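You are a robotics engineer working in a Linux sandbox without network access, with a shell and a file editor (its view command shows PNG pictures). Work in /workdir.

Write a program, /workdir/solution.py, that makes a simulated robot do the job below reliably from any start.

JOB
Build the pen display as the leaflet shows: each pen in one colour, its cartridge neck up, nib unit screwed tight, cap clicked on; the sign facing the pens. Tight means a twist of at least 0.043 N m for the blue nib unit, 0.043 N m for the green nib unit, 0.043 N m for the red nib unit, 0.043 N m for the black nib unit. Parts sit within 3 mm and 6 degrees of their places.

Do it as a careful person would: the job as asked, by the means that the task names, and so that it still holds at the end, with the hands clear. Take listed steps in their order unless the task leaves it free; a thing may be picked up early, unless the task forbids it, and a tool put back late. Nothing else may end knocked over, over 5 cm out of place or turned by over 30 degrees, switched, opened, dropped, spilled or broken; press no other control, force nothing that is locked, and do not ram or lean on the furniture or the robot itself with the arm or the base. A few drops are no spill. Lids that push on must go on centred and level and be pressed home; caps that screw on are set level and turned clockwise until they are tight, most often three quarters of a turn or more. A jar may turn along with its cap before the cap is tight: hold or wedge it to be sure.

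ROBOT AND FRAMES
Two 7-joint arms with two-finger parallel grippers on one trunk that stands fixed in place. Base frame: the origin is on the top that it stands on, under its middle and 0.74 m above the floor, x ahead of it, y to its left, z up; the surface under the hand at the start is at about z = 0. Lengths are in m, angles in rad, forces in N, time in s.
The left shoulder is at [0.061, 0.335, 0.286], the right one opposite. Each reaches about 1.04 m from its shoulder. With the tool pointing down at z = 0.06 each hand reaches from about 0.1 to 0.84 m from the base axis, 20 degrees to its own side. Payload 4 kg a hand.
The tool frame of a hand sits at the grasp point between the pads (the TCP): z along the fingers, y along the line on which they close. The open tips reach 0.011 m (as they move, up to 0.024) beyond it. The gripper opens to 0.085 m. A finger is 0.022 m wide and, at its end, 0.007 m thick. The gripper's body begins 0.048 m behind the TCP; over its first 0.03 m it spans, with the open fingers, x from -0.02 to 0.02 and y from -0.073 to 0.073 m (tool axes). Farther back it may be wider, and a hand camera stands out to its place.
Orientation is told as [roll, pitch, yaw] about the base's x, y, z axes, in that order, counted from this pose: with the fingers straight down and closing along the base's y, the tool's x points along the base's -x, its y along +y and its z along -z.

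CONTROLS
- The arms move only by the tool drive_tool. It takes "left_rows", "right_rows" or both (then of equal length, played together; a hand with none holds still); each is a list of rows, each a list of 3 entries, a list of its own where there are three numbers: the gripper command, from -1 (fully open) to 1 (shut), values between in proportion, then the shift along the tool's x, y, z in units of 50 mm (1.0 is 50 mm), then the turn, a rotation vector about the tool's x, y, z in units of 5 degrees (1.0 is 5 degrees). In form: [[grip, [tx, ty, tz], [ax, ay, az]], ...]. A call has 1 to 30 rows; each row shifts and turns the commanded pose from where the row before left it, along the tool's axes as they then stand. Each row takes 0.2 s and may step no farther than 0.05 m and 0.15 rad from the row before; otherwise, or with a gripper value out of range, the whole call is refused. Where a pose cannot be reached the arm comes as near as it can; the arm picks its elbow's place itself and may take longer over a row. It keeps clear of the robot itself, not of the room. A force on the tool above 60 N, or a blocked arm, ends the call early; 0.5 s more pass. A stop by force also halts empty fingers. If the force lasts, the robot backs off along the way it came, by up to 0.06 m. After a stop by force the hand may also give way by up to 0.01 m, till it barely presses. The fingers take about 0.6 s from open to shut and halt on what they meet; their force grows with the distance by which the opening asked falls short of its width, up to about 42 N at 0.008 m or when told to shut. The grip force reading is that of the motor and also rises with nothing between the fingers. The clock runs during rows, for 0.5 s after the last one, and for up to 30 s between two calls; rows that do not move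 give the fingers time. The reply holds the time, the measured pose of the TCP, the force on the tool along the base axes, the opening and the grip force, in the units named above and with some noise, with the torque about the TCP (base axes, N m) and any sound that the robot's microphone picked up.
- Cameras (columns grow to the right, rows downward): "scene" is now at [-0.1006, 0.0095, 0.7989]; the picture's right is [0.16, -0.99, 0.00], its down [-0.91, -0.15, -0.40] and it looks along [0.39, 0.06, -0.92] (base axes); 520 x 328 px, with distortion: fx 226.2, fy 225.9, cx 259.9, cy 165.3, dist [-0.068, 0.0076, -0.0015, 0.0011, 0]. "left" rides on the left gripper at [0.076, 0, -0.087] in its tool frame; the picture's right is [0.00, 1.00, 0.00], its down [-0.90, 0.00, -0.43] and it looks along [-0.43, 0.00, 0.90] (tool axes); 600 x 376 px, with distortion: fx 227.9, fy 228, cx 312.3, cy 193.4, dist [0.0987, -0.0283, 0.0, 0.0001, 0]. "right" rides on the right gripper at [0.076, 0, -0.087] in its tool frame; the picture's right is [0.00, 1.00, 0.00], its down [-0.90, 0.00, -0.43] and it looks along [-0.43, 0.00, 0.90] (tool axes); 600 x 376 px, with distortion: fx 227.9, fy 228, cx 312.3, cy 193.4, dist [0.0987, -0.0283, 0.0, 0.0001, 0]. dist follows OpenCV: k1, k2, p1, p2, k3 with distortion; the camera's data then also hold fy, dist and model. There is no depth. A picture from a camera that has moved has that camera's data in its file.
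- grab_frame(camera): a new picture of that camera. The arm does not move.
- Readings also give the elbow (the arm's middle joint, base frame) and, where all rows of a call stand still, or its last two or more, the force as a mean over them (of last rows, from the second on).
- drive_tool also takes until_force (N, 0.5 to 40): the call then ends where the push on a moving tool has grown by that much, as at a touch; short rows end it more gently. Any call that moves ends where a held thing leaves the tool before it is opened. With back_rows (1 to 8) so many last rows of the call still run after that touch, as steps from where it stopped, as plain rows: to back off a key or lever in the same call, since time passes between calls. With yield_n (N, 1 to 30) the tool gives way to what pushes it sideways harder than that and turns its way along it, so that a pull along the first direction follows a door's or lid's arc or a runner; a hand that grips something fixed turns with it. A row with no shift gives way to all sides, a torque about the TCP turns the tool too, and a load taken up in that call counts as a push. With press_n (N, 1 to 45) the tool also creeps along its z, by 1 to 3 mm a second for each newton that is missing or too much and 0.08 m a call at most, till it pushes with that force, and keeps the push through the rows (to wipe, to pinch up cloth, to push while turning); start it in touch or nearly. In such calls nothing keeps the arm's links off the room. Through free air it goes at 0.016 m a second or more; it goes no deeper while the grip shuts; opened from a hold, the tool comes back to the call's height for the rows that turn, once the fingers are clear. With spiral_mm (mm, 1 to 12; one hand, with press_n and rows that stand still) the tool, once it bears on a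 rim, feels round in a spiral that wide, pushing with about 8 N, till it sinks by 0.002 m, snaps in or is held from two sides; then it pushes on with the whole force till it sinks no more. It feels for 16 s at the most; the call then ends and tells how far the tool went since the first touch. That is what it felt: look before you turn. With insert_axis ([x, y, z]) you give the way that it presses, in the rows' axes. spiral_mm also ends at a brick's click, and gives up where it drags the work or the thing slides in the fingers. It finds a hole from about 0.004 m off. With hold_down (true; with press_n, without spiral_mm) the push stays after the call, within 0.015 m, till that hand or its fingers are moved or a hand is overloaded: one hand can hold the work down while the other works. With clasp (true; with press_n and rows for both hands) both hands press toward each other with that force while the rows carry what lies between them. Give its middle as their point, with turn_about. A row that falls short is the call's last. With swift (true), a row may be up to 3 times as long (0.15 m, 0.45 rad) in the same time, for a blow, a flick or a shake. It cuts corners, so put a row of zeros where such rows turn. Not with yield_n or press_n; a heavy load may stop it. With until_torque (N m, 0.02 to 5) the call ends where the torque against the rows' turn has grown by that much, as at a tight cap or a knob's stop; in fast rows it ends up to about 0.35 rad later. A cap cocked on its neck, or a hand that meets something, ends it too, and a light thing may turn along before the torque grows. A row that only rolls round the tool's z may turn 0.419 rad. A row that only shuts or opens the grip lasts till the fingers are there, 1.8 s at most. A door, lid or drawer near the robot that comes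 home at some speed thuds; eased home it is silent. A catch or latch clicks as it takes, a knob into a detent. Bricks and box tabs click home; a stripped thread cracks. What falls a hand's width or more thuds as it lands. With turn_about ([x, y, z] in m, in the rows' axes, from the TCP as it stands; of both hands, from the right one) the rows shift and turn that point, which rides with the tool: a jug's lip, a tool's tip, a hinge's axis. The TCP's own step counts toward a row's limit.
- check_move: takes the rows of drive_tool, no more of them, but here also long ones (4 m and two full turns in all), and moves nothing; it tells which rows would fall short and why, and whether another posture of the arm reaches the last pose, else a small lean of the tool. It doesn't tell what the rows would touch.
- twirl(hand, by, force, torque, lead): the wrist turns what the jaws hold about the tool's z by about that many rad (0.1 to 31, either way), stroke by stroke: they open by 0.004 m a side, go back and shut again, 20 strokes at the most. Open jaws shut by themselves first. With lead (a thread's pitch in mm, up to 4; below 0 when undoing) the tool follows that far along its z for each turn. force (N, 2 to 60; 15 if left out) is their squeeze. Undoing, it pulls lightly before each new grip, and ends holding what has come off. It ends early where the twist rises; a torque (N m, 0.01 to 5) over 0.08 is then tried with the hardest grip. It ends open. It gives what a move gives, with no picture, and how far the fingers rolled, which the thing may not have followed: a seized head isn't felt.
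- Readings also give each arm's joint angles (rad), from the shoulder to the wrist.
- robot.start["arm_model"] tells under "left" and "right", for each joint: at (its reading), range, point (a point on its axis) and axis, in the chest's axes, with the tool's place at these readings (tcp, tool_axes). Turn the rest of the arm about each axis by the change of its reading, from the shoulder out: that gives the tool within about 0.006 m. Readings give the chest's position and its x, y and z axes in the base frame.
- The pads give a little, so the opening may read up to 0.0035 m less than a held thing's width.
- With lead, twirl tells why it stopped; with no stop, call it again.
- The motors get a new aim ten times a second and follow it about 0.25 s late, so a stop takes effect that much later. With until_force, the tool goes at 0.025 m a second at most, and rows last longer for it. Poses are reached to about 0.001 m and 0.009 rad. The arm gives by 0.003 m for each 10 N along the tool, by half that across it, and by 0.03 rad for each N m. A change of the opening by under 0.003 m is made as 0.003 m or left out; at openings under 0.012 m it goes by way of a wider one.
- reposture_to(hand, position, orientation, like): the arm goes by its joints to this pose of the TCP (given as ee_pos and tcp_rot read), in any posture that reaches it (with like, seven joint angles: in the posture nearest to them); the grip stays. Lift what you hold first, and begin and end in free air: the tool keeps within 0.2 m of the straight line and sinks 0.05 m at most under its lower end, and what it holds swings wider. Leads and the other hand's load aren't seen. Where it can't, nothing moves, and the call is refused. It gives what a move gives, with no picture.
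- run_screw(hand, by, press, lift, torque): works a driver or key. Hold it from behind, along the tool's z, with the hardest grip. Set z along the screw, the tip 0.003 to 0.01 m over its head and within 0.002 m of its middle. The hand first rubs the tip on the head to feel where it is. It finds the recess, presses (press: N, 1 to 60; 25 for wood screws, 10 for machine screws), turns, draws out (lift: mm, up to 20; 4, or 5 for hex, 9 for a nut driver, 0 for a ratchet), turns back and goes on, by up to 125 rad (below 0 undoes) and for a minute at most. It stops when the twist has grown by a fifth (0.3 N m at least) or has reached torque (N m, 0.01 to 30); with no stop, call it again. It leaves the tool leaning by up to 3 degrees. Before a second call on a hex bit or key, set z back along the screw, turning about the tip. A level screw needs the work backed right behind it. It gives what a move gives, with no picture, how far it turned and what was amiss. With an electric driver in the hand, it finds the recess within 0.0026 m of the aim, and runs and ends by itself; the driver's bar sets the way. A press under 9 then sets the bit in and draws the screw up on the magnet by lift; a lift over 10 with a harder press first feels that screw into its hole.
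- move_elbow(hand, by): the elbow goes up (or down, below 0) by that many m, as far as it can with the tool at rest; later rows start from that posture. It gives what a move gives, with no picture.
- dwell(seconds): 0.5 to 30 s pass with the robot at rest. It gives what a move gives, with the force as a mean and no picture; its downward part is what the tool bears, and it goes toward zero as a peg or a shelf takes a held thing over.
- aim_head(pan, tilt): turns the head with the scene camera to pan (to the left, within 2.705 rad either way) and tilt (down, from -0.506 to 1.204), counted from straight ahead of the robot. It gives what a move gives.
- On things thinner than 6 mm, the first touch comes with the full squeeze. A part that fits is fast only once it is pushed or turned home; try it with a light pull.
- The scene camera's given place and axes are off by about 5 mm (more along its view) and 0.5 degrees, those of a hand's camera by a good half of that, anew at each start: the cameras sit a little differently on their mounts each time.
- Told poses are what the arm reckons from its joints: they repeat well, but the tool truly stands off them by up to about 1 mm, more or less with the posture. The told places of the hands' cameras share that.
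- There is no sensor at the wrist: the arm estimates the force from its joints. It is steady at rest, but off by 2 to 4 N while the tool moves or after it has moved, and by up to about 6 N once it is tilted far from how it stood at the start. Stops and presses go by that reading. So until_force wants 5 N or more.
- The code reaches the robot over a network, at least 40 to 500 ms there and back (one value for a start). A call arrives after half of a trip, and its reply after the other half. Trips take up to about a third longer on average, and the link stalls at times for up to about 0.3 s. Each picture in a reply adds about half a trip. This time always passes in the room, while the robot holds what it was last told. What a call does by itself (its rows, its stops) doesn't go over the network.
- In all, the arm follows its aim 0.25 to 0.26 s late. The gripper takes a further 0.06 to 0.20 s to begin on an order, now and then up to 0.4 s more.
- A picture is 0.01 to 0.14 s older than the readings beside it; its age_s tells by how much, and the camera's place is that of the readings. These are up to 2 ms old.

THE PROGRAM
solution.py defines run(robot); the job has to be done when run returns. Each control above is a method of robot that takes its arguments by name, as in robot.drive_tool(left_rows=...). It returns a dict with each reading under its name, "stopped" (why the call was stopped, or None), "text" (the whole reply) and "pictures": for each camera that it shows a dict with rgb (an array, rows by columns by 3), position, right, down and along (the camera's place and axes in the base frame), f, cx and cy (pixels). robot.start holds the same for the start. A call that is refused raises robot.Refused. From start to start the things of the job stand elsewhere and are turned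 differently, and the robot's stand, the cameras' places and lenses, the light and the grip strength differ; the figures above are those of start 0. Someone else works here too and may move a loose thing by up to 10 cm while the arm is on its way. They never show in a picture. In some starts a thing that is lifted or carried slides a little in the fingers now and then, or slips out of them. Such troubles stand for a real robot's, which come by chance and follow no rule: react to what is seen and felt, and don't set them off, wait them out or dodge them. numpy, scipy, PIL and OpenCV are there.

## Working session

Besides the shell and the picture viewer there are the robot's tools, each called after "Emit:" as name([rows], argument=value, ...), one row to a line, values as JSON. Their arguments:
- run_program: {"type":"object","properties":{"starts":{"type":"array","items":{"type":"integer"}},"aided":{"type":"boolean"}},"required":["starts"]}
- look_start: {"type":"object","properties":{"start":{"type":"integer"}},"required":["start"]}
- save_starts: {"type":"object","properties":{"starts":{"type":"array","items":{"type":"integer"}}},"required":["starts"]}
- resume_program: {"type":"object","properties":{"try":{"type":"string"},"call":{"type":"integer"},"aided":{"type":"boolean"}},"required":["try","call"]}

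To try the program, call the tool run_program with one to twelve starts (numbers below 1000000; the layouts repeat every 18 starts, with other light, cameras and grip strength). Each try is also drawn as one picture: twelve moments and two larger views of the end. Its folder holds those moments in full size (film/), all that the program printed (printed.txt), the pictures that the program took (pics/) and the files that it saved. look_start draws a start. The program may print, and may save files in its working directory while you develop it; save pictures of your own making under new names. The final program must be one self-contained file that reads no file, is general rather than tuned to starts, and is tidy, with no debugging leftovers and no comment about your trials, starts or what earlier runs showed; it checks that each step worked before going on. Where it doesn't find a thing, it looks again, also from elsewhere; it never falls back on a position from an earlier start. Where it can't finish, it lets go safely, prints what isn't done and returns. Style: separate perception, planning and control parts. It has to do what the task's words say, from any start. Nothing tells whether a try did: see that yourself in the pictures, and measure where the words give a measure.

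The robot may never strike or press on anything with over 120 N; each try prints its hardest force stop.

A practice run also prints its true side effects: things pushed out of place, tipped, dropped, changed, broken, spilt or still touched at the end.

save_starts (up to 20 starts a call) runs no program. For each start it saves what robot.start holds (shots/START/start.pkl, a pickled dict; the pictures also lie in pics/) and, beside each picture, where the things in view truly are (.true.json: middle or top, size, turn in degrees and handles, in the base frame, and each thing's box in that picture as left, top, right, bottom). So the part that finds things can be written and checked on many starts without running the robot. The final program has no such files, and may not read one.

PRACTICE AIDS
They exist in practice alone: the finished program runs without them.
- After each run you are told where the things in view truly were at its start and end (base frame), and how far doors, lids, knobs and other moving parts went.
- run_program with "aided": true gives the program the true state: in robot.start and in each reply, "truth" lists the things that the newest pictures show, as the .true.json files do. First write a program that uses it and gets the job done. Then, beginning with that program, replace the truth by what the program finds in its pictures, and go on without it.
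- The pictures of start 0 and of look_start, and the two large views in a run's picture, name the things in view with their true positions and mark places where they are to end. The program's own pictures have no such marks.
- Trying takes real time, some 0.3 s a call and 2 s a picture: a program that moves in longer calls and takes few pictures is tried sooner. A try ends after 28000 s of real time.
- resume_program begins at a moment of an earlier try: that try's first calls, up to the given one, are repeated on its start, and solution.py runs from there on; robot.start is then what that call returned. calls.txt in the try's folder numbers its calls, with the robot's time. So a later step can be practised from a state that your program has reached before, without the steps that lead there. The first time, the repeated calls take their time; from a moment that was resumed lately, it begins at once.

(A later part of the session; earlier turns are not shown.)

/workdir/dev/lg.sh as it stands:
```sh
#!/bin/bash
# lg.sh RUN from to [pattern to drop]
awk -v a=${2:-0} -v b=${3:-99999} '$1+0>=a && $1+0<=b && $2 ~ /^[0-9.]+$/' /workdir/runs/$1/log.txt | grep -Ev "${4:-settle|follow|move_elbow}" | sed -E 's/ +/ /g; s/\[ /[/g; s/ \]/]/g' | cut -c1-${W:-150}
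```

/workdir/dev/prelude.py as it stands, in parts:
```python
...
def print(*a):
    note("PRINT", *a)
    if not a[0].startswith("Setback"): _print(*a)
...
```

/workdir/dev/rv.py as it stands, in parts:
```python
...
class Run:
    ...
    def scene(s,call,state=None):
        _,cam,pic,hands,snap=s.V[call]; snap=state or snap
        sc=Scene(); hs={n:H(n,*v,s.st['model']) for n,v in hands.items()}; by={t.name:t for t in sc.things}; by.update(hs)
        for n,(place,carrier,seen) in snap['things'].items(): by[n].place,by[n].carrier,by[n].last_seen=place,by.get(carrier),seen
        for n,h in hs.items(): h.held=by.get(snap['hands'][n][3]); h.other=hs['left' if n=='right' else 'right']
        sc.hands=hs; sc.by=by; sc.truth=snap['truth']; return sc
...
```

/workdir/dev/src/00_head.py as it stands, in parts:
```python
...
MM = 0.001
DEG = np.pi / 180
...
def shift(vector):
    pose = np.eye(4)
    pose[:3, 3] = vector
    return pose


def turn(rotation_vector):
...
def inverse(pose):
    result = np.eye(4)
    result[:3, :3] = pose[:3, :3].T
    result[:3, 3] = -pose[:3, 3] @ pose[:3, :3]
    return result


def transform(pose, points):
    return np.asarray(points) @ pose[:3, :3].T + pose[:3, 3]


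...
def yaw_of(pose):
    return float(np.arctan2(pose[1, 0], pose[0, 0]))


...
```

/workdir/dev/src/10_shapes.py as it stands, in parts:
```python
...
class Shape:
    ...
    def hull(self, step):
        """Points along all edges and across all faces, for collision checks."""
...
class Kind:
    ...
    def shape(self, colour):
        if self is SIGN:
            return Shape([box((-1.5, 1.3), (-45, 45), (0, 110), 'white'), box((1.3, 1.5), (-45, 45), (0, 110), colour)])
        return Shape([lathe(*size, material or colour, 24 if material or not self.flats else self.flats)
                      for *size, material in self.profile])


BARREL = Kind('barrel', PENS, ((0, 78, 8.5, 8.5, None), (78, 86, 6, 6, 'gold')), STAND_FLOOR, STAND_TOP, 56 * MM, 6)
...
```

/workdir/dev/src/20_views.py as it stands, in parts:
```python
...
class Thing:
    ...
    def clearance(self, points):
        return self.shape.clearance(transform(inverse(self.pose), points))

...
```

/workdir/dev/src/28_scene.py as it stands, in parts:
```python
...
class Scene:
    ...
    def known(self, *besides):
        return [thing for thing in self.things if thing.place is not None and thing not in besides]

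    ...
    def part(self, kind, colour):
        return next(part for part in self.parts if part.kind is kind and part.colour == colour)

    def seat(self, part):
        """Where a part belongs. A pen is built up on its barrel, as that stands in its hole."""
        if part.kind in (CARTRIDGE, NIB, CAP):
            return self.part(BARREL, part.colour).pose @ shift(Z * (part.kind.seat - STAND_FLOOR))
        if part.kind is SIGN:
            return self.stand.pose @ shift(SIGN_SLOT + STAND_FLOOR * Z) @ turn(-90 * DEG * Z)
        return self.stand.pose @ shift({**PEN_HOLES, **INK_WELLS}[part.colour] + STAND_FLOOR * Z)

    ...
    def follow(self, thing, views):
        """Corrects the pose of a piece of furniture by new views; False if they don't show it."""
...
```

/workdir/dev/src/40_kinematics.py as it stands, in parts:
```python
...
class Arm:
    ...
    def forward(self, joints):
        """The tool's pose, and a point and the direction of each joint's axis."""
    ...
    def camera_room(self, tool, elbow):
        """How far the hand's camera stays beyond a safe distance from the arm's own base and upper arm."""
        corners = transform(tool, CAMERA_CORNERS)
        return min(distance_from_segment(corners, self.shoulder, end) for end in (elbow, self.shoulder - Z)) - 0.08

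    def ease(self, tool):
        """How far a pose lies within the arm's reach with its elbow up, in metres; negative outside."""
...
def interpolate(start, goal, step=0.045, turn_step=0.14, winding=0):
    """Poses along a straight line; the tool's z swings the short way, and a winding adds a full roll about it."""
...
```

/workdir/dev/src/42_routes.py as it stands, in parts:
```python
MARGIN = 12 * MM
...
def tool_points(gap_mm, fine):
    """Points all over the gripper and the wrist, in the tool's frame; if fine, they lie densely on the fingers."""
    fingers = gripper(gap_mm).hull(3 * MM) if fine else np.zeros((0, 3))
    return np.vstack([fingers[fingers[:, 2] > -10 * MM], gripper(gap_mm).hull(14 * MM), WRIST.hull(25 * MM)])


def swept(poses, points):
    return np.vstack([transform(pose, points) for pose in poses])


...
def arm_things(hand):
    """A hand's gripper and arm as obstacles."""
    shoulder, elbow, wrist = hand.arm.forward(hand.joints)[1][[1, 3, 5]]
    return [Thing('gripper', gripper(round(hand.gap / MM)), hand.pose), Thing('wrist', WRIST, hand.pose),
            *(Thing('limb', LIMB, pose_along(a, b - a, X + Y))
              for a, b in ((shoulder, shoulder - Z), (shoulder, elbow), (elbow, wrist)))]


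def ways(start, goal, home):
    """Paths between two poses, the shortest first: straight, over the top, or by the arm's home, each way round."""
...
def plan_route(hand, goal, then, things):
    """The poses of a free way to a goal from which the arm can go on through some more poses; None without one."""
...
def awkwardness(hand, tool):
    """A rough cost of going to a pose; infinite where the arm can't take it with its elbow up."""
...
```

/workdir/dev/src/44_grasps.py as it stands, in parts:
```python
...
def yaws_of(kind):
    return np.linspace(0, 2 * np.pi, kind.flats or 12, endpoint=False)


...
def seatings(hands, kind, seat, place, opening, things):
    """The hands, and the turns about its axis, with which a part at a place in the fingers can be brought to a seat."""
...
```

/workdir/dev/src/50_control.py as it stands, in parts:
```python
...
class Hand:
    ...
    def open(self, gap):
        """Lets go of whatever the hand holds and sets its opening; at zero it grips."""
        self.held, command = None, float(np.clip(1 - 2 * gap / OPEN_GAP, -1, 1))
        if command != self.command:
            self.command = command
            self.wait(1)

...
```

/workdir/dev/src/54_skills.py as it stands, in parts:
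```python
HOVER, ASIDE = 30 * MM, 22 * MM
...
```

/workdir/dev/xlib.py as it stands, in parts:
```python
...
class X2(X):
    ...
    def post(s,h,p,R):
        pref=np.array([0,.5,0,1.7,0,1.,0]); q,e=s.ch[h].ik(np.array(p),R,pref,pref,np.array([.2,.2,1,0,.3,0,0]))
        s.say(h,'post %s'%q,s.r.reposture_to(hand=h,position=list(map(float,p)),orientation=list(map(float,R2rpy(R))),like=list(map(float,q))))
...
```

Emit:
run_program(starts=[51,55,45,52,49,53,40,43,46,47,48], aided=true)

```text
start 51: the program ran to its end; ended at 2573 s after 1702 calls; force stops 0; side effects: none; picture: runs/020_start51/film.png
truly, at the start (base frame, m): pen stand middle [0.25, -0.044, 0.015], turned 8.0 degrees; blue pen barrel middle [0.285, 0.205, 0.049], turned -90.0 degrees; blue ink cartridge middle [0.233, 0.255, 0.043], turned -90.0 degrees; green pen barrel middle [0.285, 0.305, 0.049], turned -90.0 degrees; green ink cartridge middle [0.233, 0.155, 0.043], turned -90.0 degrees; red pen barrel middle [0.285, 0.155, 0.049], turned -90.0 degrees; red ink cartridge middle [0.233, 0.305, 0.043], turned -90.0 degrees; black pen barrel middle [0.285, 0.255, 0.049], turned -90.0 degrees; black ink cartridge middle [0.233, 0.205, 0.043], turned -90.0 degrees; purple ink bottle middle [0.331, -0.308, 0.041], turned 21.0 degrees; orange ink bottle middle [0.409, -0.215, 0.016], turned 92.0 degrees; pen sign middle [0.343, 0.23, 0.061], turned -90.0 degrees; blue nib unit middle [0.321, -0.4, 0.018], turned -50.0 degrees; blue pen cap middle [0.258, -0.343, 0.021], turned -12.0 degrees; green nib unit middle [0.182, -0.32, 0.006], turned -178.0 degrees; green pen cap middle [0.265, -0.177, 0.009], turned 83.0 degrees
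truly, at the end (base frame, m): pen stand middle [0.25, -0.044, 0.015], turned 8.0 degrees; blue pen barrel middle [0.183, -0.084, 0.051], turned -114.0 degrees; green pen barrel middle [0.231, -0.077, 0.051], turned -53.0 degrees; red pen barrel middle [0.278, -0.07, 0.051], turned -114.0 degrees; black pen barrel middle [0.326, -0.063, 0.051], turned -115.0 degrees; purple ink bottle middle [0.162, -0.029, 0.037], turned -120.0 degrees; orange ink bottle middle [0.33, -0.006, 0.037], turned -121.0 degrees; pen sign middle [0.245, -0.01, 0.063], turned 8.0 degrees; blue nib unit middle [0.183, -0.084, 0.112], turned -63.0 degrees; blue pen cap middle [0.183, -0.084, 0.124], turned -52.0 degrees; green nib unit middle [0.231, -0.077, 0.112], turned -120.0 degrees; green pen cap middle [0.231, -0.077, 0.124], turned 115.0 degrees; red nib unit middle [0.278, -0.07, 0.112], turned 60.0 degrees; red pen cap middle [0.278, -0.07, 0.124], turned -70.0 degrees; black nib unit middle [0.326, -0.063, 0.112], turned 22.0 degrees; black pen cap middle [0.326, -0.063, 0.124], turned -37.0 degrees
The display is built.

start 55: the program ran to its end; ended at 1893 s after 1083 calls; force stops 0; side effects: none; picture: runs/020_start55/film.png
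truly, at the start (base frame, m): pen stand middle [0.198, 0.124, 0.015], turned 5.0 degrees; blue pen barrel middle [0.235, 0.305, 0.049], turned -90.0 degrees; green pen barrel middle [0.235, 0.405, 0.049], turned -90.0 degrees; red pen barrel middle [0.235, 0.255, 0.049], turned -90.0 degrees; black pen barrel middle [0.235, 0.355, 0.049], turned -90.0 degrees; purple ink bottle middle [0.307, -0.211, 0.041], turned -153.0 degrees; orange ink bottle middle [0.357, -0.099, 0.016], turned 90.0 degrees; pen sign middle [0.293, 0.33, 0.061], turned -90.0 degrees; blue nib unit middle [0.317, -0.301, 0.018], turned 29.0 degrees; blue pen cap middle [0.191, -0.112, 0.021], turned 42.0 degrees; green nib unit middle [0.181, -0.258, 0.018], turned -128.0 degrees; green pen cap middle [0.159, -0.169, 0.021], turned 127.0 degrees; red nib unit middle [0.271, -0.063, 0.006], turned -127.0 degrees; red pen cap middle [0.275, -0.318, 0.017], turned -41.0 degrees; black nib unit middle [0.135, -0.266, 0.006], turned -161.0 degrees; black pen cap middle [0.273, -0.263, 0.021], turned 67.0 degrees
truly, at the end (base frame, m): pen stand middle [0.198, 0.124, 0.015], turned 5.0 degrees; blue pen barrel middle [0.129, 0.088, 0.051], turned -119.0 degrees; green pen barrel middle [0.177, 0.092, 0.051], turned 121.0 degrees; red pen barrel middle [0.225, 0.096, 0.051], turned -58.0 degrees; black pen barrel middle [0.273, 0.1, 0.051], turned -55.0 degrees; black ink cartridge middle [0.273, 0.1, 0.071], turned -27.0 degrees; purple ink bottle middle [0.307, -0.211, 0.041], turned -153.0 degrees; orange ink bottle middle [0.357, -0.099, 0.016], turned 90.0 degrees; pen sign middle [0.293, 0.33, 0.061], turned -90.0 degrees; blue nib unit middle [0.129, 0.088, 0.112], turned -38.0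 degrees; blue pen cap middle [0.191, -0.112, 0.021], turned 44.0 degrees; green nib unit middle [0.177, 0.092, 0.112], turned -31.0 degrees; green pen cap middle [0.159, -0.169, 0.021], turned 130.0 degrees; red nib unit middle [0.225, 0.096, 0.112], turned 85.0 degrees; red pen cap middle [0.275, -0.318, 0.017], turned -41.0 degrees; black nib unit middle [0.136, -0.266, 0.006], turned -161.0 degrees
Not done: blue nib unit, green nib unit, red nib unit, black nib unit, blue cap, green cap, red cap, black cap, purple ink bottle, orange ink bottle, teal sign.

start 45: the program ran to its end; ended at 3049 s after 1535 calls; force stops 0; side effects: none; picture: runs/020_start45/film.png
truly, at the start (base frame, m): pen stand middle [0.25, 0.027, 0.015], turned 26.0 degrees; blue pen barrel middle [0.294, 0.249, 0.049], turned -94.0 degrees; green pen barrel middle [0.301, 0.348, 0.049], turned -94.0 degrees; red pen barrel middle [0.29, 0.199, 0.049], turned -94.0 degrees; red ink cartridge middle [0.249, 0.352, 0.043], turned -94.0 degrees; black pen barrel middle [0.297, 0.299, 0.049], turned -94.0 degrees; purple ink bottle middle [0.345, -0.232, 0.041], turned -28.0 degrees; orange ink bottle middle [0.359, -0.148, 0.041], turned -156.0 degrees; pen sign middle [0.353, 0.269, 0.061], turned -94.0 degrees; blue nib unit middle [0.174, -0.247, 0.006], turned 128.0 degrees; blue pen cap middle [0.268, -0.33, 0.021], turned -175.0 degrees; green nib unit middle [0.385, -0.289, 0.006], turned 12.0 degrees; green pen cap middle [0.154, -0.3, 0.009], turned -11.0 degrees; red nib unit middle [0.316, -0.281, 0.018], turned -120.0 degrees; red pen cap middle [0.245, -0.199, 0.021], turned 59.0 degrees; black nib unit middle [0.348, -0.323, 0.018], turned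 -14.0 degrees
truly, at the end (base frame, m): pen stand middle [0.25, 0.027, 0.015], turned 26.0 degrees; blue pen barrel middle [0.199, -0.031, 0.051], turned -97.0 degrees; green pen barrel middle [0.242, -0.01, 0.051], turned -94.0 degrees; green ink cartridge middle [0.242, -0.011, 0.071], turned 28.0 degrees; red pen barrel middle [0.285, 0.011, 0.051], turned -96.0 degrees; black pen barrel middle [0.328, 0.032, 0.051], turned -98.0 degrees; purple ink bottle middle [0.345, -0.232, 0.041], turned -29.0 degrees; orange ink bottle middle [0.359, -0.148, 0.041], turned -156.0 degrees; pen sign middle [0.353, 0.269, 0.061], turned -94.0 degrees; blue nib unit middle [0.199, -0.031, 0.112], turned 123.0 degrees; blue pen cap middle [0.268, -0.33, 0.021], turned -175.0 degrees; green nib unit middle [0.385, -0.289, 0.006], turned 12.0 degrees; green pen cap middle [0.154, -0.3, 0.009], turned -11.0 degrees; red nib unit middle [0.285, 0.011, 0.112], turned -46.0 degrees; red pen cap middle [0.245, -0.199, 0.021], turned 58.0 degrees; black nib unit middle [0.328, 0.032, 0.112], turned -17.0 degrees
Not done: blue nib unit, green nib unit, red nib unit, black nib unit, blue cap, green cap, red cap, black cap, purple ink bottle, orange ink bottle, teal sign.

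start 52: the program ran to its end; ended at 2341 s after 1482 calls; force stops 0; side effects: none; picture: runs/020_start52/film.png
truly, at the start (base frame, m): pen stand middle [0.391, -0.122, 0.015], turned -101.0 degrees; blue pen barrel middle [0.335, 0.105, 0.049], turned -90.0 degrees; blue ink cartridge middle [0.283, 0.155, 0.043], turned -90.0 degrees; green pen barrel middle [0.335, 0.205, 0.049], turned -90.0 degrees; green ink cartridge middle [0.283, 0.055, 0.043], turned -90.0 degrees; red pen barrel middle [0.335, 0.055, 0.049], turned -90.0 degrees; red ink cartridge middle [0.283, 0.205, 0.043], turned -90.0 degrees; black pen barrel middle [0.335, 0.155, 0.049], turned -90.0 degrees; black ink cartridge middle [0.283, 0.105, 0.043], turned -90.0 degrees; purple ink bottle middle [0.388, -0.45, 0.041], turned -90.0 degrees; orange ink bottle middle [0.455, -0.36, 0.016], turned 90.0 degrees; pen sign middle [0.393, 0.13, 0.061], turned -90.0 degrees; blue nib unit middle [0.259, -0.528, 0.006], turned -64.0 degrees; blue pen cap middle [0.348, -0.309, 0.021], turned -86.0 degrees; green nib unit middle [0.292, -0.358, 0.018], turned 117.0 degrees; green pen cap middle [0.427, -0.31, 0.016], turned -27.0 degrees
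truly, at the end (base frame, m): pen stand middle [0.391, -0.122, 0.015], turned -101.0 degrees; blue pen barrel middle [0.374, -0.046, 0.051], turned -103.0 degrees; green pen barrel middle [0.365, -0.093, 0.051], turned -103.0 degrees; red pen barrel middle [0.357, -0.14, 0.051], turned -103.0 degrees; black pen barrel middle [0.348, -0.187, 0.051], turned -104.0 degrees; purple ink bottle middle [0.432, -0.043, 0.037], turned -100.0 degrees; orange ink bottle middle [0.402, -0.211, 0.037], turned -149.0 degrees; pen sign middle [0.425, -0.128, 0.063], turned -101.0 degrees; blue nib unit middle [0.374, -0.046, 0.112], turned -156.0 degrees; blue pen cap middle [0.374, -0.046, 0.124], turned -56.0 degrees; green nib unit middle [0.365, -0.093, 0.112], turned -23.0 degrees; green pen cap middle [0.365, -0.093, 0.124], turned -119.0 degrees; red nib unit middle [0.357, -0.14, 0.112], turned -7.0 degrees; red pen cap middle [0.357, -0.14, 0.124], turned -31.0 degrees; black nib unit middle [0.348, -0.187, 0.112], turned -22.0 degrees; black pen cap middle [0.348, -0.187, 0.124], turned 142.0 degrees
The display is built.

start 49: the program ran to its end; ended at 2953 s after 1607 calls; force stops 0; side effects: none; picture: runs/020_start49/film.png
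truly, at the start (base frame, m): pen stand middle [0.231, -0.163, 0.015], turned 3.0 degrees; blue pen barrel middle [0.285, 0.055, 0.049], turned -90.0 degrees; green pen barrel middle [0.285, 0.155, 0.049], turned -90.0 degrees; red pen barrel middle [0.285, 0.005, 0.049], turned -90.0 degrees; black pen barrel middle [0.285, 0.105, 0.049], turned -90.0 degrees; purple ink bottle middle [0.209, -0.407, 0.041], turned 126.0 degrees; pen sign middle [0.343, 0.08, 0.061], turned -90.0 degrees; blue nib unit middle [0.299, -0.59, 0.006], turned -73.0 degrees; blue pen cap middle [0.345, -0.483, 0.021], turned -101.0 degrees; green nib unit middle [0.259, -0.584, 0.006], turned -43.0 degrees; green pen cap middle [0.257, -0.418, 0.021], turned 155.0 degrees; red nib unit middle [0.246, -0.291, 0.006], turned 77.0 degrees; red pen cap middle [0.337, -0.399, 0.021], turned 161.0 degrees; black pen cap middle [0.351, -0.548, 0.021], turned -106.0 degrees; pen leaflet middle [0.559, -0.189, 0.133], turned -89.0 degrees; teal t-shirt middle [0.513, -0.586, 0.036], its own corners (two of the hem, then the upper outer ends) [[0.434, -0.59, 0.005], [0.506, -0.582, 0.005], [0.562, -0.684, 0.005], [0.458, -0.509, 0.005]], the middle of its top edge [0.597, -0.609, 0.009], 20% lying open
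truly, at the end (base frame, m): pen stand middle [0.231, -0.163, 0.015], turned 3.0 degrees; blue pen barrel middle [0.161, -0.197, 0.051], turned -120.0 degrees; green pen barrel middle [0.209, -0.194, 0.051], turned -120.0 degrees; red pen barrel middle [0.257, -0.192, 0.051], turned 59.0 degrees; black pen barrel middle [0.305, -0.189, 0.051], turned -119.0 degrees; purple ink bottle middle [0.144, -0.142, 0.037], turned -143.0 degrees; orange ink bottle middle [0.315, -0.131, 0.037], turned -91.0 degrees; pen sign middle [0.228, -0.128, 0.063], turned 3.0 degrees; blue nib unit middle [0.161, -0.197, 0.112], turned 139.0 degrees; blue pen cap middle [0.161, -0.197, 0.124], turned 64.0 degrees; green nib unit middle [0.209, -0.194, 0.112], turned 157.0 degrees; green pen cap middle [0.209, -0.194, 0.124], turned 167.0 degrees; red nib unit middle [0.257, -0.192, 0.112], turned 50.0 degrees; red pen cap middle [0.257, -0.192, 0.124], turned -73.0 degrees; black nib unit middle [0.305, -0.189, 0.112], turned -135.0 degrees; black pen cap middle [0.305, -0.189, 0.124], turned -74.0 degrees
The display is built.

start 53: the program ran to its end; ended at 1233 s after 859 calls; force stops 0; side effects: none; picture: runs/020_start53/film.png
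truly, at the start (base frame, m): pen stand middle [0.303, -0.137, 0.015], turned -36.0 degrees; blue pen barrel middle [0.335, 0.105, 0.049], turned -90.0 degrees; blue ink cartridge middle [0.283, 0.155, 0.043], turned -90.0 degrees; green pen barrel middle [0.335, 0.205, 0.049], turned -90.0 degrees; red pen barrel middle [0.335, 0.055, 0.049], turned -90.0 degrees; red ink cartridge middle [0.283, 0.205, 0.043], turned -90.0 degrees; black pen barrel middle [0.335, 0.155, 0.049], turned -90.0 degrees; purple ink bottle middle [0.388, -0.45, 0.041], turned -90.0 degrees; orange ink bottle middle [0.388, -0.35, 0.041], turned -90.0 degrees; pen sign middle [0.393, 0.13, 0.061], turned -90.0 degrees; blue nib unit middle [0.368, -0.501, 0.018], turned 169.0 degrees; blue pen cap middle [0.404, -0.308, 0.021], turned -125.0 degrees; green nib unit middle [0.262, -0.318, 0.018], turned 48.0 degrees; green pen cap middle [0.296, -0.537, 0.009], turned 88.0 degrees; red nib unit middle [0.332, -0.412, 0.018], turned -40.0 degrees; red pen cap middle [0.372, -0.399, 0.021], turned -174.0 degrees
truly, at the end (base frame, m): pen stand middle [0.303, -0.137, 0.015], turned -36.0 degrees; blue pen barrel middle [0.227, -0.119, 0.051], turned -96.0 degrees; blue ink cartridge middle [0.283, 0.155, 0.043], turned -90.0 degrees; green pen barrel middle [0.266, -0.147, 0.051], turned -97.0 degrees; green ink cartridge middle [0.283, 0.055, 0.043], turned -90.0 degrees; red pen barrel middle [0.18, 0.061, 0.043], turned 0.0 degrees; red ink cartridge middle [0.283, 0.205, 0.043], turned -90.0 degrees; black pen barrel middle [0.343, -0.204, 0.051], turned 24.0 degrees; black ink cartridge middle [0.283, 0.105, 0.043], turned -90.0 degrees; purple ink bottle middle [0.388, -0.45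, 0.041], turned -90.0 degrees; orange ink bottle middle [0.388, -0.35, 0.041], turned -90.0 degrees; pen sign middle [0.393, 0.13, 0.061], turned -90.0 degrees; blue nib unit middle [0.368, -0.501, 0.018], turned 169.0 degrees; blue pen cap middle [0.404, -0.308, 0.021], turned -125.0 degrees; green nib unit middle [0.262, -0.318, 0.018], turned 48.0 degrees; green pen cap middle [0.296, -0.537, 0.009], turned 88.0 degrees
Not done: blue barrel, green barrel, red barrel, black barrel, blue cartridge, green cartridge, red cartridge, black cartridge, blue nib unit, green nib unit, red nib unit, black nib unit, blue cap, green cap, red cap, black cap, purple ink bottle, orange ink bottle, teal sign.

start 40: the program ran to its end; ended at 2507 s after 1543 calls; force stops 0; side effects: none; picture: runs/020_start40/film.png
truly, at the start (base frame, m): pen stand middle [0.264, -0.149, 0.015], turned -161.0 degrees; blue pen barrel middle [0.342, 0.047, 0.049], turned -92.0 degrees; blue ink cartridge middle [0.292, 0.099, 0.043], turned -92.0 degrees; green pen barrel middle [0.346, 0.147, 0.049], turned -92.0 degrees; green ink cartridge middle [0.289, -0.001, 0.043], turned -92.0 degrees; red pen barrel middle [0.341, -0.003, 0.049], turned -92.0 degrees; red ink cartridge middle [0.294, 0.149, 0.043], turned -92.0 degrees; black pen barrel middle [0.344, 0.097, 0.049], turned -92.0 degrees; black ink cartridge middle [0.29, 0.049, 0.043], turned -92.0 degrees; purple ink bottle middle [0.206, -0.365, 0.016], turned -92.0 degrees; orange ink bottle middle [0.459, -0.356, 0.028], turned -26.0 degrees; pen sign middle [0.401, 0.07, 0.061], turned -92.0 degrees; blue nib unit middle [0.234, -0.462, 0.006], turned -149.0 degrees; blue pen cap middle [0.358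, -0.293, 0.009], turned -80.0 degrees; green nib unit middle [0.412, -0.413, 0.018], turned 19.0 degrees; green pen cap middle [0.262, -0.506, 0.021], turned 4.0 degrees
truly, at the end (base frame, m): pen stand middle [0.264, -0.149, 0.015], turned -161.0 degrees; blue pen barrel middle [0.323, -0.098, 0.051], turned -103.0 degrees; green pen barrel middle [0.277, -0.113, 0.051], turned -103.0 degrees; red pen barrel middle [0.232, -0.129, 0.051], turned -104.0 degrees; black pen barrel middle [0.186, -0.144, 0.051], turned -104.0 degrees; purple ink bottle middle [0.352, -0.148, 0.037], turned 166.0 degrees; orange ink bottle middle [0.192, -0.203, 0.037], turned -138.0 degrees; pen sign middle [0.276, -0.182, 0.063], turned -162.0 degrees; blue nib unit middle [0.323, -0.098, 0.112], turned -29.0 degrees; blue pen cap middle [0.323, -0.098, 0.124], turned -129.0 degrees; green nib unit middle [0.277, -0.113, 0.112], turned -63.0 degrees; green pen cap middle [0.277, -0.113, 0.124], turned -1.0 degrees; red nib unit middle [0.232, -0.129, 0.112], turned 22.0 degrees; red pen cap middle [0.232, -0.129, 0.124], turned 5.0 degrees; black nib unit middle [0.186, -0.144, 0.112], turned -156.0 degrees; black pen cap middle [0.186, -0.144, 0.124], turned 109.0 degrees
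The display is built.

start 43: the program ran to its end; ended at 2353 s after 1110 calls; force stops 0; side effects: none; picture: runs/020_start43/film.png
truly, at the start (base frame, m): pen stand middle [0.337, -0.124, 0.015], turned 149.0 degrees; blue pen barrel middle [0.335, 0.105, 0.049], turned -90.0 degrees; green pen barrel middle [0.335, 0.205, 0.049], turned -90.0 degrees; red pen barrel middle [0.335, 0.055, 0.049], turned -90.0 degrees; red ink cartridge middle [0.283, 0.205, 0.043], turned -90.0 degrees; black pen barrel middle [0.335, 0.155, 0.049], turned -90.0 degrees; purple ink bottle middle [0.388, -0.45, 0.041], turned -90.0 degrees; orange ink bottle middle [0.383, -0.503, 0.041], turned -154.0 degrees; pen sign middle [0.393, 0.13, 0.061], turned -90.0 degrees; blue nib unit middle [0.399, -0.311, 0.018], turned 34.0 degrees; blue pen cap middle [0.384, -0.346, 0.021], turned -3.0 degrees; green nib unit middle [0.396, -0.399, 0.018], turned -18.0 degrees; green pen cap middle [0.225, -0.45, 0.009], turned -178.0 degrees; red nib unit middle [0.332, -0.514, 0.014], turned -94.0 degrees; red pen cap middle [0.232, -0.515, 0.009], turned 57.0 degrees; black nib unit middle [0.286, -0.504, 0.018], turned -91.0 degrees
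truly, at the end (base frame, m): pen stand middle [0.337, -0.124, 0.015], turned 149.0 degrees; blue pen barrel middle [0.414, -0.136, 0.051], turned -91.0 degrees; blue ink cartridge middle [0.282, 0.155, 0.043], turned -90.0 degrees; green pen barrel middle [0.373, -0.111, 0.051], turned -151.0 degrees; green ink cartridge middle [0.282, 0.055, 0.043], turned -90.0 degrees; red pen barrel middle [0.343, 0.055, 0.049], turned -61.0 degrees; red ink cartridge middle [0.282, 0.205, 0.043], turned -90.0 degrees; black pen barrel middle [0.29, -0.062, 0.051], turned -91.0 degrees; black ink cartridge middle [0.282, 0.105, 0.043], turned -90.0 degrees; purple ink bottle middle [0.388, -0.45, 0.041], turned -90.0 degrees; orange ink bottle middle [0.383, -0.503, 0.041], turned -154.0 degrees; pen sign middle [0.392, 0.13, 0.061], turned -90.0 degrees; blue nib unit middle [0.399, -0.311, 0.018], turned 34.0 degrees; blue pen cap middle [0.384, -0.346, 0.021], turned -3.0 degrees; green nib unit middle [0.396, -0.399, 0.018], turned -18.0 degrees; green pen cap middle [0.225, -0.45, 0.009], turned -178.0 degrees
Not done: blue barrel, green barrel, red barrel, black barrel, blue cartridge, green cartridge, red cartridge, black cartridge, blue nib unit, green nib unit, red nib unit, black nib unit, blue cap, green cap, red cap, black cap, purple ink bottle, orange ink bottle, teal sign.

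start 46: the program ran to its end; ended at 3961 s after 1733 calls; force stops 0; side effects: none; picture: runs/020_start46/film.png
truly, at the start (base frame, m): pen stand middle [0.345, -0.144, 0.015], turned -1.0 degrees; blue pen barrel middle [0.335, 0.155, 0.049], turned -90.0 degrees; green pen barrel middle [0.335, 0.255, 0.049], turned -90.0 degrees; red pen barrel middle [0.335, 0.105, 0.049], turned -90.0 degrees; red ink cartridge middle [0.283, 0.255, 0.043], turned -90.0 degrees; black pen barrel middle [0.335, 0.205, 0.049], turned -90.0 degrees; purple ink bottle middle [0.376, -0.51, 0.016], turned 1.0 degrees; orange ink bottle middle [0.398, -0.322, 0.041], turned 23.0 degrees; pen sign middle [0.393, 0.18, 0.061], turned -90.0 degrees; blue nib unit middle [0.27, -0.483, 0.006], turned 59.0 degrees; blue pen cap middle [0.33, -0.346, 0.021], turned -142.0 degrees; green nib unit middle [0.29, -0.232, 0.014], turned 110.0 degrees; green pen cap middle [0.31, -0.301, 0.021], turned -121.0 degrees; red nib unit middle [0.426, -0.219, 0.006], turned -121.0 degrees; red pen cap middle [0.299, -0.392, 0.021], turned -97.0 degrees; black nib unit middle [0.317, -0.457, 0.016], turned -132.0 degrees
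truly, at the end (base frame, m): pen stand middle [0.345, -0.144, 0.015], turned -1.0 degrees; blue pen barrel middle [0.272, -0.172, 0.051], turned -65.0 degrees; green pen barrel middle [0.32, -0.173, 0.051], turned -61.0 degrees; green ink cartridge middle [0.32, -0.173, 0.071], turned -92.0 degrees; red pen barrel middle [0.368, -0.174, 0.051], turned -65.0 degrees; black pen barrel middle [0.416, -0.175, 0.051], turned -65.0 degrees; purple ink bottle middle [0.376, -0.51, 0.016], turned 1.0 degrees; orange ink bottle middle [0.39, -0.322, 0.041], turned 27.0 degrees; pen sign middle [0.391, 0.181, 0.061], turned -90.0 degrees; blue nib unit middle [0.272, -0.172, 0.112], turned 95.0 degrees; blue pen cap middle [0.324, -0.348, 0.021], turned -139.0 degrees; green nib unit middle [0.265, -0.234, 0.006], turned 57.0 degrees; green pen cap middle [0.302, -0.304, 0.021], turned -118.0 degrees; red nib unit middle [0.368, -0.174, 0.112], turned 106.0 degrees; red pen cap middle [0.295, -0.395, 0.021], turned -93.0 degrees; black nib unit middle [0.416, -0.175, 0.112], turned -50.0 degrees
Not done: blue nib unit, green nib unit, red nib unit, black nib unit, blue cap, green cap, red cap, black cap, purple ink bottle, orange ink bottle, teal sign.

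start 47: the program ran to its end; ended at 2927 s after 1526 calls; force stops 0; side effects: none; picture: runs/020_start47/film.png
truly, at the start (base frame, m): pen stand middle [0.316, -0.116, 0.015], turned 170.0 degrees; blue pen barrel middle [0.335, 0.105, 0.049], turned -90.0 degrees; blue ink cartridge middle [0.283, 0.155, 0.043], turned -90.0 degrees; green pen barrel middle [0.335, 0.205, 0.049], turned -90.0 degrees; green ink cartridge middle [0.283, 0.055, 0.043], turned -90.0 degrees; red pen barrel middle [0.335, 0.055, 0.049], turned -90.0 degrees; red ink cartridge middle [0.283, 0.205, 0.043], turned -90.0 degrees; black pen barrel middle [0.335, 0.155, 0.049], turned -90.0 degrees; black ink cartridge middle [0.283, 0.105, 0.043], turned -90.0 degrees; purple ink bottle middle [0.371, -0.461, 0.041], turned 45.0 degrees; orange ink bottle middle [0.406, -0.389, 0.041], turned -128.0 degrees; pen sign middle [0.393, 0.13, 0.061], turned -90.0 degrees; blue nib unit middle [0.301, -0.357, 0.018], turned -98.0 degrees; blue pen cap middle [0.356, -0.253, 0.009], turned 115.0 degrees; green nib unit middle [0.237, -0.329, 0.006], turned -176.0 degrees; green pen cap middle [0.286, -0.394, 0.021], turned -94.0 degrees
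truly, at the end (base frame, m): pen stand middle [0.316, -0.116, 0.015], turned 170.0 degrees; blue pen barrel middle [0.392, -0.099, 0.051], turned 107.0 degrees; green pen barrel middle [0.345, -0.091, 0.051], turned -73.0 degrees; red pen barrel middle [0.298, -0.083, 0.051], turned -73.0 degrees; black pen barrel middle [0.25, -0.074, 0.051], turned -133.0 degrees; purple ink bottle middle [0.396, -0.157, 0.037], turned 65.0 degrees; orange ink bottle middle [0.228, -0.128, 0.037], turned -48.0 degrees; pen sign middle [0.309, -0.152, 0.063], turned 170.0 degrees; blue nib unit middle [0.392, -0.099, 0.112], turned -69.0 degrees; blue pen cap middle [0.392, -0.099, 0.124], turned 122.0 degrees; green nib unit middle [0.345, -0.091, 0.112], turned 88.0 degrees; green pen cap middle [0.345, -0.091, 0.124], turned -99.0 degrees; red nib unit middle [0.298, -0.083, 0.112], turned 104.0 degrees; red pen cap middle [0.298, -0.083, 0.124], turned 153.0 degrees; black nib unit middle [0.25, -0.074, 0.112], turned 89.0 degrees; black pen cap middle [0.25, -0.074, 0.124], turned 87.0 degrees
The display is built.

start 48: the program ran to its end; ended at 2183 s after 1400 calls; force stops 0; side effects: none; picture: runs/020_start48/film.png
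truly, at the start (base frame, m): pen stand middle [0.302, 0.043, 0.015], turned 166.0 degrees; blue pen barrel middle [0.337, 0.295, 0.049], turned -91.0 degrees; blue ink cartridge middle [0.286, 0.346, 0.043], turned -91.0 degrees; green pen barrel middle [0.339, 0.395, 0.049], turned -91.0 degrees; green ink cartridge middle [0.284, 0.246, 0.043], turned -91.0 degrees; red pen barrel middle [0.336, 0.245, 0.049], turned -91.0 degrees; red ink cartridge middle [0.287, 0.396, 0.043], turned -91.0 degrees; black pen barrel middle [0.338, 0.345, 0.049], turned -91.0 degrees; black ink cartridge middle [0.285, 0.296, 0.043], turned -91.0 degrees; purple ink bottle middle [0.287, -0.247, 0.041], turned 96.0 degrees; orange ink bottle middle [0.368, -0.169, 0.041], turned -126.0 degrees; pen sign middle [0.396, 0.319, 0.061], turned -91.0 degrees; blue nib unit middle [0.247, -0.185, 0.014], turned -133.0 degrees; blue pen cap middle [0.317, -0.196, 0.021], turned 179.0 degrees; green nib unit middle [0.45, -0.118, 0.006], turned -151.0 degrees; green pen cap middle [0.321, -0.085, 0.017], turned 119.0 degrees
truly, at the end (base frame, m): pen stand middle [0.302, 0.043, 0.015], turned 166.0 degrees; blue pen barrel middle [0.379, 0.055, 0.051], turned -76.0 degrees; green pen barrel middle [0.332, 0.067, 0.051], turned -75.0 degrees; red pen barrel middle [0.286, 0.078, 0.051], turned -77.0 degrees; black pen barrel middle [0.239, 0.089, 0.051], turned -135.0 degrees; purple ink bottle middle [0.377, -0.004, 0.037], turned 113.0 degrees; orange ink bottle middle [0.213, 0.038, 0.037], turned 100.0 degrees; pen sign middle [0.294, 0.009, 0.063], turned 166.0 degrees; blue pen cap middle [0.379, 0.055, 0.124], turned -30.0 degrees; green nib unit middle [0.332, 0.067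, 0.112], turned -36.0 degrees; green pen cap middle [0.332, 0.067, 0.124], turned -92.0 degrees; red nib unit middle [0.286, 0.078, 0.112], turned 59.0 degrees; red pen cap middle [0.286, 0.078, 0.124], turned 17.0 degrees; black nib unit middle [0.239, 0.089, 0.112], turned -66.0 degrees; black pen cap middle [0.239, 0.089, 0.124], turned -58.0 degrees; blue plug middle [0.232, -0.73, 0.006], turned 0.0 degrees
The display is built.
```

```bash
cd /workdir/dev; W=330 ./lg.sh 020_start53 185 305 "settle|move_elbow" | cut -c1-260; W=200 ./lg.sh 020_start43 281 460 "settle|follow|move_elbow" | head -30
```

```text
 186 294.4 follow stand 0.25 [-0.43 -1.41 2.03]
 196 313.4 follow stand 1.00 [-2.29 -2.61 0.4]
 196 313.4 PRINT Setback: the stand was not where it had been seen.
 196 313.4 == black barrel 3
 205 325.1 inspect black barrel 0.80 d[-0.17 -0.74 -0.32] r[0.19 -0.12 -0.03] at [329.95 31.43 290.16] tilt 45 err [0.95 0.43 0.16] tt 45
 209 329.5 inspect2 0.81 d[0. -0.37 -0.02] r[1.47 -0. 0.03] d[0.33 0. 0.48] r[-0. 0.04 0.]
 216 342.9 follow stand 1.00 [-0.91 -1.65 0.16]
 216 342.9 hover left [1.12 -0.5 -0.3]
 216 342.9 own view 0.75 [-0.21 0.36] d[-0.32 -0.16 0.01] r[0.16 0.69 -0.05]
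 221 349.9 lowered black barrel [-0.4 0.2 0.81] 16.70
 223 352.2 == red barrel 1
 228 356.9 follow rack 1.00 [-0.53 -0.19 0.05]
 228 356.9 confirm red barrel True at [335.77 54.96 49.05] tilt 0 err [0.77 -0.04 0.05] tt 0
 229 356.9 take red barrel left 0.35 3.79 0.00 31.00
 235 365.2 shut 17.20 17.00 [-0.18 0.13 0.88]
 236 366.8 == red barrel 2
 243 377.3 inspect red barrel 0.78 d[-0.16 -0.18 -1.43] r[0.13 -1.35 0.02] at [330.12 32.32 290.79] tilt 45 err [0.12 0.32 0.79] tt 45
 247 381.7 inspect2 0.77 d[0. -0.85 -0.04] r[2. 0. 0.05] d[0.31 0. 0.99] r[-0. -0.11 0.01]
 249 385.4 PRINT Setback: there was no way to the place of the red barrel.
 249 385.4 == red barrel 3
 255 393.6 inspect red barrel 0.78 d[-0.87 -0.26 0.02] r[0.13 -0.06 0.01] at [330.47 31.11 289.57] tilt 45 err [0.47 1.11 0.57] tt 45
 259 397.9 inspect2 0.78 d[0. -1.09 -0.03] r[1.84 -0. 0.05] d[0.38 0. 1.02] r[0. -0.18 -0.01]
 261 401.7 PRINT Setback: there was no way to the place of the red barrel.
 261 401.7 == red barrel 4
 262 402.8 ! right reposture_to []
 265 408.4 ! left reposture_to []
 271 416.9 inspect red barrel 0.77 d[-0.86 -0.14 -0.01] r[0.11 -0.1 0.] at [330.1 30.75 291.55] tilt 45 err [0.1 0.75 0.55] tt 45
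 275 421.2 inspect2 0.77 d[0. -0.68 -0.03] r[1.76 0. 0.05] d[0.22 0. 1.07] r[-0. -0.01 0.02]
 277 425.0 PRINT Setback: there was no way to the place of the red barrel.
 277 425.0 == red barrel 5
 283 433.2 inspect red barrel 0.78 d[-0.47 -0.36 -0.01] r[0.13 0.09 0.02] at [330.58 30.13 290.29] tilt 45 err [0.58 1.13 0.29] tt 45
 287 437.5 inspect2 0.77 d[0. -0.75 -0.02] r[1.6 0. 0.04] d[0.32 0. 0.79] r[-0. 0.08 0.]
 289 441.9 PRINT Setback: there was no way to the place of the red barrel.
 289 441.9 == red barrel 6
 295 450.5 inspect red barrel 0.78 d[-0.67 -0.22 0.03] r[0.13 0.2 0.01] at [330.36 29.94 290.75] tilt 45 err [0.36 0.94 0.75] tt 45
 299 454.9 inspect2 0.79 d[0. -0.67 -0.03] r[1.69 0. 0.04] d[0.39 0. 0.82] r[-0. -0.08 0.02]
 301 458.6 PRINT Setback: there was no way to the place of the red barrel.
 301 458.6 == red barrel 7
 302 458.6 ! check left hand would fall short: row 14 (row 14: the arm would meet the robot's body; short by 0.01 m and 0.122 rad; another posture of the arm reaches the last pose)
 304 465.1 ! left drive_tool stopped in row 26 (left hand): the held thing left the tool; the commanded pose is now the measured one ['heard: thud']
 304 465.1 PRINT Setback: the red barrel slipped out of the fingers.
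 304 465.1 == green barrel 1
 281 407.0 == red barrel 1
 286 411.0 confirm red barrel True at [333.06 54.55 50.33] tilt 0 err [-0.94 -0.45 1.33] tt 0
 287 411.0 take red barrel left 0.00 4.00 0.00 31.00
 293 418.9 shut 17.20 17.00 [0.17 0.21 -0.64]
 294 420.3 ! left drive_tool stopped in row 5 (left hand): the held thing left the tool; the commanded pose is now the measured one []
 294 420.3 PRINT Setback: the red barrel slipped out of the fingers.
 294 420.3 == red barrel 2
 313 443.2 found red barrel 0.26 at [343.06 54.86 66.47] tilt 1 err [0.06 -0.14 17.47] tt 15
 313 443.2 == red barrel 3
 323 458.9 confirm red barrel 0.23 False at [331.13 51.98 32.43] tilt 85 err [-11.87 -3.02 -16.57] tt 15
 341 482.6 PRINT Setback: the red barrel was not where it had been seen.
 341 482.6 == red barrel 4
 358 500.5 found red barrel 0.26 at [337.11 55.13 66.93] tilt 0 err [-5.89 0.13 17.93] tt 15
 358 500.5 == red barrel 5
 368 516.3 confirm red barrel 0.22 False at [344.88 53.19 66.6] tilt 1 err [1.88 -1.81 17.6] tt 15
 386 540.2 PRINT Setback: the red barrel was not where it had been seen.
 386 540.2 == red barrel 6
 443 613.0 found red barrel 0.43 at [552.07 -38.78 30.96] tilt 65 err [209.07 -93.78 -18.04] tt 15
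 443 613.0 == red barrel 7
 459 657.3 PRINT Setback: no way was found to take hold of the red barrel.
 459 657.3 == red barrel 8
```

```bash
cd /workdir/dev; export OMP_NUM_THREADS=1 OPENBLAS_NUM_THREADS=1; cat > why.py <<'E'
def why(hand,goal,things,then=(),n=3):
    start=hand.pose; things=things+arm_things(hand.other); body=tool_points(round(hand.gap/MM),False)
    if hand.held: body=np.vstack([body,transform(hand.held.place,hand.held.shape.hull(14*MM))])
    g=[(t.name,round(float(clearance(transform(goal,body),[t],.02))/MM,1)) for t in things]; g=[x for x in g if x[1]<12]
    print('  goal',g,'ease %.3f'%hand.arm.ease(goal),'ROUTE' if plan_route(hand,goal,list(then),things) else 'none')
    if g: return
    onward=[p for a,b in zip([goal,*then],then) for p in interpolate(a,b)]; k=0
    for path in ways(start,goal,hand.home):
        dense=[p for a,b in zip([start]+path,path) for p in interpolate(a,b,.024,.1)]; post=hand.arm.follow(hand.joints,path+onward)
        if not post: continue
        fa=np.vstack([np.linspace(*hand.arm.forward(j)[1][[3,5]],6) for j in post[::-2]])
        print('   ',len(path),[(t.name,round(float(c)/MM,1)) for t in things if (c:=clearance(swept(dense,body),[t],MARGIN))<MARGIN*.8],'fore',[(t.name,round(float(c)/MM)) for t in things if (c:=clearance(fa,[t],.07))<.07],'cam %.3f'%min(hand.arm.camera_room(*(lambda a:(a[0],a[1][3]))(hand.arm.forward(j))) for j in post),post[-1]); k+=1
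        if k>=n: break
    if not k: print('    no way can be followed')
E
cat > /tmp/t13.py <<'E'
exec(open('/workdir/dev/rv.py').read().split("if __name__")[0]); exec(open('/workdir/dev/why.py').read())
r=Run('020_start53'); S=r.scene(247,r.st['states'][249]); hand=S.hands['left']; part=hand.held; v=hand.other
v.pose,v.gap,v.joints=r.V[228][3]['right']; print(hand.joints)
for h,yaw in seatings([hand],BARREL,S.seat(part),part.place,hand.gap+.012,S.known(part)):
    tool=S.seat(part)@turn(Z*yaw)@inverse(part.place); print('yaw',yaw/DEG,yaw_of(tool)/DEG)
    for aside in (ASIDE,-ASIDE,0): why(hand,shift(Z*.052)@tool@shift(Y*aside),S.known(part),[tool],1)
for yaw in yaws_of(BARREL):
    tool=S.seat(part)@turn(Z*yaw)@inverse(part.place); print(round(yaw_of(tool)/DEG),awkwardness(hand,tool),[(t.name,round(float(c)/MM,1)) for t in S.known(part) if (c:=clearance(transform(tool,tool_points(29,True)),[t],.02))<.02])
E
python /tmp/t13.py
```

```text
[ 0.58  0.02  0.4   2.13 -0.94  1.06 -1.23]
yaw 180.0 53.96124248411164
  goal [('black barrel', 9.0), ('black cap', 5.6)] ease 0.109 none
  goal [('black cap', 4.8)] ease 0.133 none
  goal [('black cap', -8.5)] ease 0.128 none
yaw 299.99999999999994 173.95930680399982
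  goal [('black cap', 5.5)] ease 0.145 none
  goal [('black cap', 4.9)] ease 0.109 none
  goal [('black cap', -8.5)] ease 0.127 none
yaw 119.99999999999999 -6.036940370241932
  goal [('black cap', 5.7)] ease 0.119 none
  goal [('black cap', 4.7)] ease 0.156 none
  goal [('black cap', -8.5)] ease 0.137 none
yaw 59.99999999999999 -66.0369114039359
  goal [('black cap', 5.8)] ease 0.130 none
  goal [('black cap', 4.6)] ease 0.141 none
  goal [('black cap', -8.5)] ease 0.142 none
yaw 0.0 -126.03881921146656
  goal [('black cap', 5.6)] ease 0.152 none
  goal [('black barrel', 9.0), ('black cap', 4.7)] ease 0.118 none
  goal [('black cap', -8.5)] ease 0.137 none
-126 1.0284914155205969 [('black barrel', 2.7), ('black cap', 3.5)]
-66 1.100727889621586 [('black barrel', 16.0), ('black cap', 3.4)]
-6 0.7249485215350402 [('black barrel', 15.9), ('black cap', 3.4)]
54 0.4049622767505138 [('black barrel', 2.7), ('black cap', 3.5)]
114 inf [('black barrel', 14.1), ('black cap', 3.5)]
174 0.7179881838126161 [('black barrel', 14.0), ('black cap', 3.5)]
```

```bash
cd /workdir/dev; export OMP_NUM_THREADS=1 OPENBLAS_NUM_THREADS=1; W=120 ./lg.sh 020_start53 0 186 "settle|move_elbow|barrel|cartr"; python rv.py 020_start53 - 186 196
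```

```text
 71 94.6 furniture stand 0.34 [306. -138. 0.] -36.00
 71 94.6 furniture leaflet 0.19 [588. -114. 0.] -84.00
 89 120.9 furniture stand 0.24 [303. -138. 0.] -36.00
 89 120.9 calibrate 4 4 0.25 [0.68 3.82 -2.57]
 110 155.4 furniture stand 0.22 [306. -141. 0.] -36.00
 110 155.4 calibrate 4 4 0.20 [1.98 -2.07 3.39]
 110 155.4 furniture rack 0.24 [336. 129. 0.] -90.00
 110 155.4 furniture peg board 0.15 [336. -399. 0.] -90.00
 110 155.4 furniture leaflet 0.15 [588. -114. 0.] -84.00
 110 155.4 furniture tray 0.23 [555. -546. 0.] -90.00
 122 175.4 follow rack 0.91 [-0.29 -0.08 0.12]
 122 175.4 found teal sign 0.75 at [393.06 129.57 61.36] tilt 0 err [0.06 -0.43 0.36] tt 0
 153 220.1 follow stand 0.60 [2.92 3.98 -2.28]
 153 220.1 furniture peg board 0.15 [336. -399. 0.] -90.00
 153 220.1 follow peg board 0.30 [-1.06 -0.26 -0.31]
 153 220.1 furniture tray 0.05 [558. -546. 0.] -90.00
 153 220.1 follow tray 0.24 [2.56 0.26 -1.16]
 153 220.1 found purple ink bottle 0.44 at [388.12 -448.49 41.4] tilt 0 err [0.12 1.51 0.4] tt 0
 153 220.1 found orange ink bottle 0.54 at [388.76 -349.07 41.61] tilt 0 err [0.76 0.93 0.61] tt 0
 153 220.1 found blue nib unit 0.47 at [369.65 -498.93 18.99] tilt 101 err [1.65 2.07 0.99] tt 99
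 153 220.1 found blue cap 0.47 at [405.97 -307.79 20.92] tilt 91 err [1.97 0.21 -0.08] tt 90
 153 220.1 found green nib unit 0.41 at [263.38 -318.59 18.25] tilt 103 err [1.38 -0.59 0.25] tt 99
 153 220.1 found green cap 0.50 at [295.7 -536.43 9.52] tilt 86 err [-0.3 0.57 0.52] tt 90
 153 220.1 found red nib unit 0.29 at [333.85 -409.72 19.37] tilt 98 err [1.85 2.28 1.37] tt 99
 153 220.1 found red cap 0.38 at [371.1 -401.28 20.86] tilt 91 err [-0.9 -2.28 -0.14] tt 90
 153 220.1 found black nib unit 0.43 at [312.95 -460.98 19.62] tilt 98
 153 220.1 found black cap 0.49 at [305.16 -176.35 49.85] tilt 1
 160 259.5 follow rack 1.00 [0.1 -0.04 0.19]
 167 268.4 shut 17.20 17.00 [0.2 -1.35 -0.32]
 180 285.5 inspect2 0.80 d[0. -0.2 -0.02] r[1.34 -0. 0.02] d[0.77 0. 0.37] r[0. 0.21 -0.01]
 186 294.4 follow stand 0.25 [-0.43 -1.41 2.03]
```

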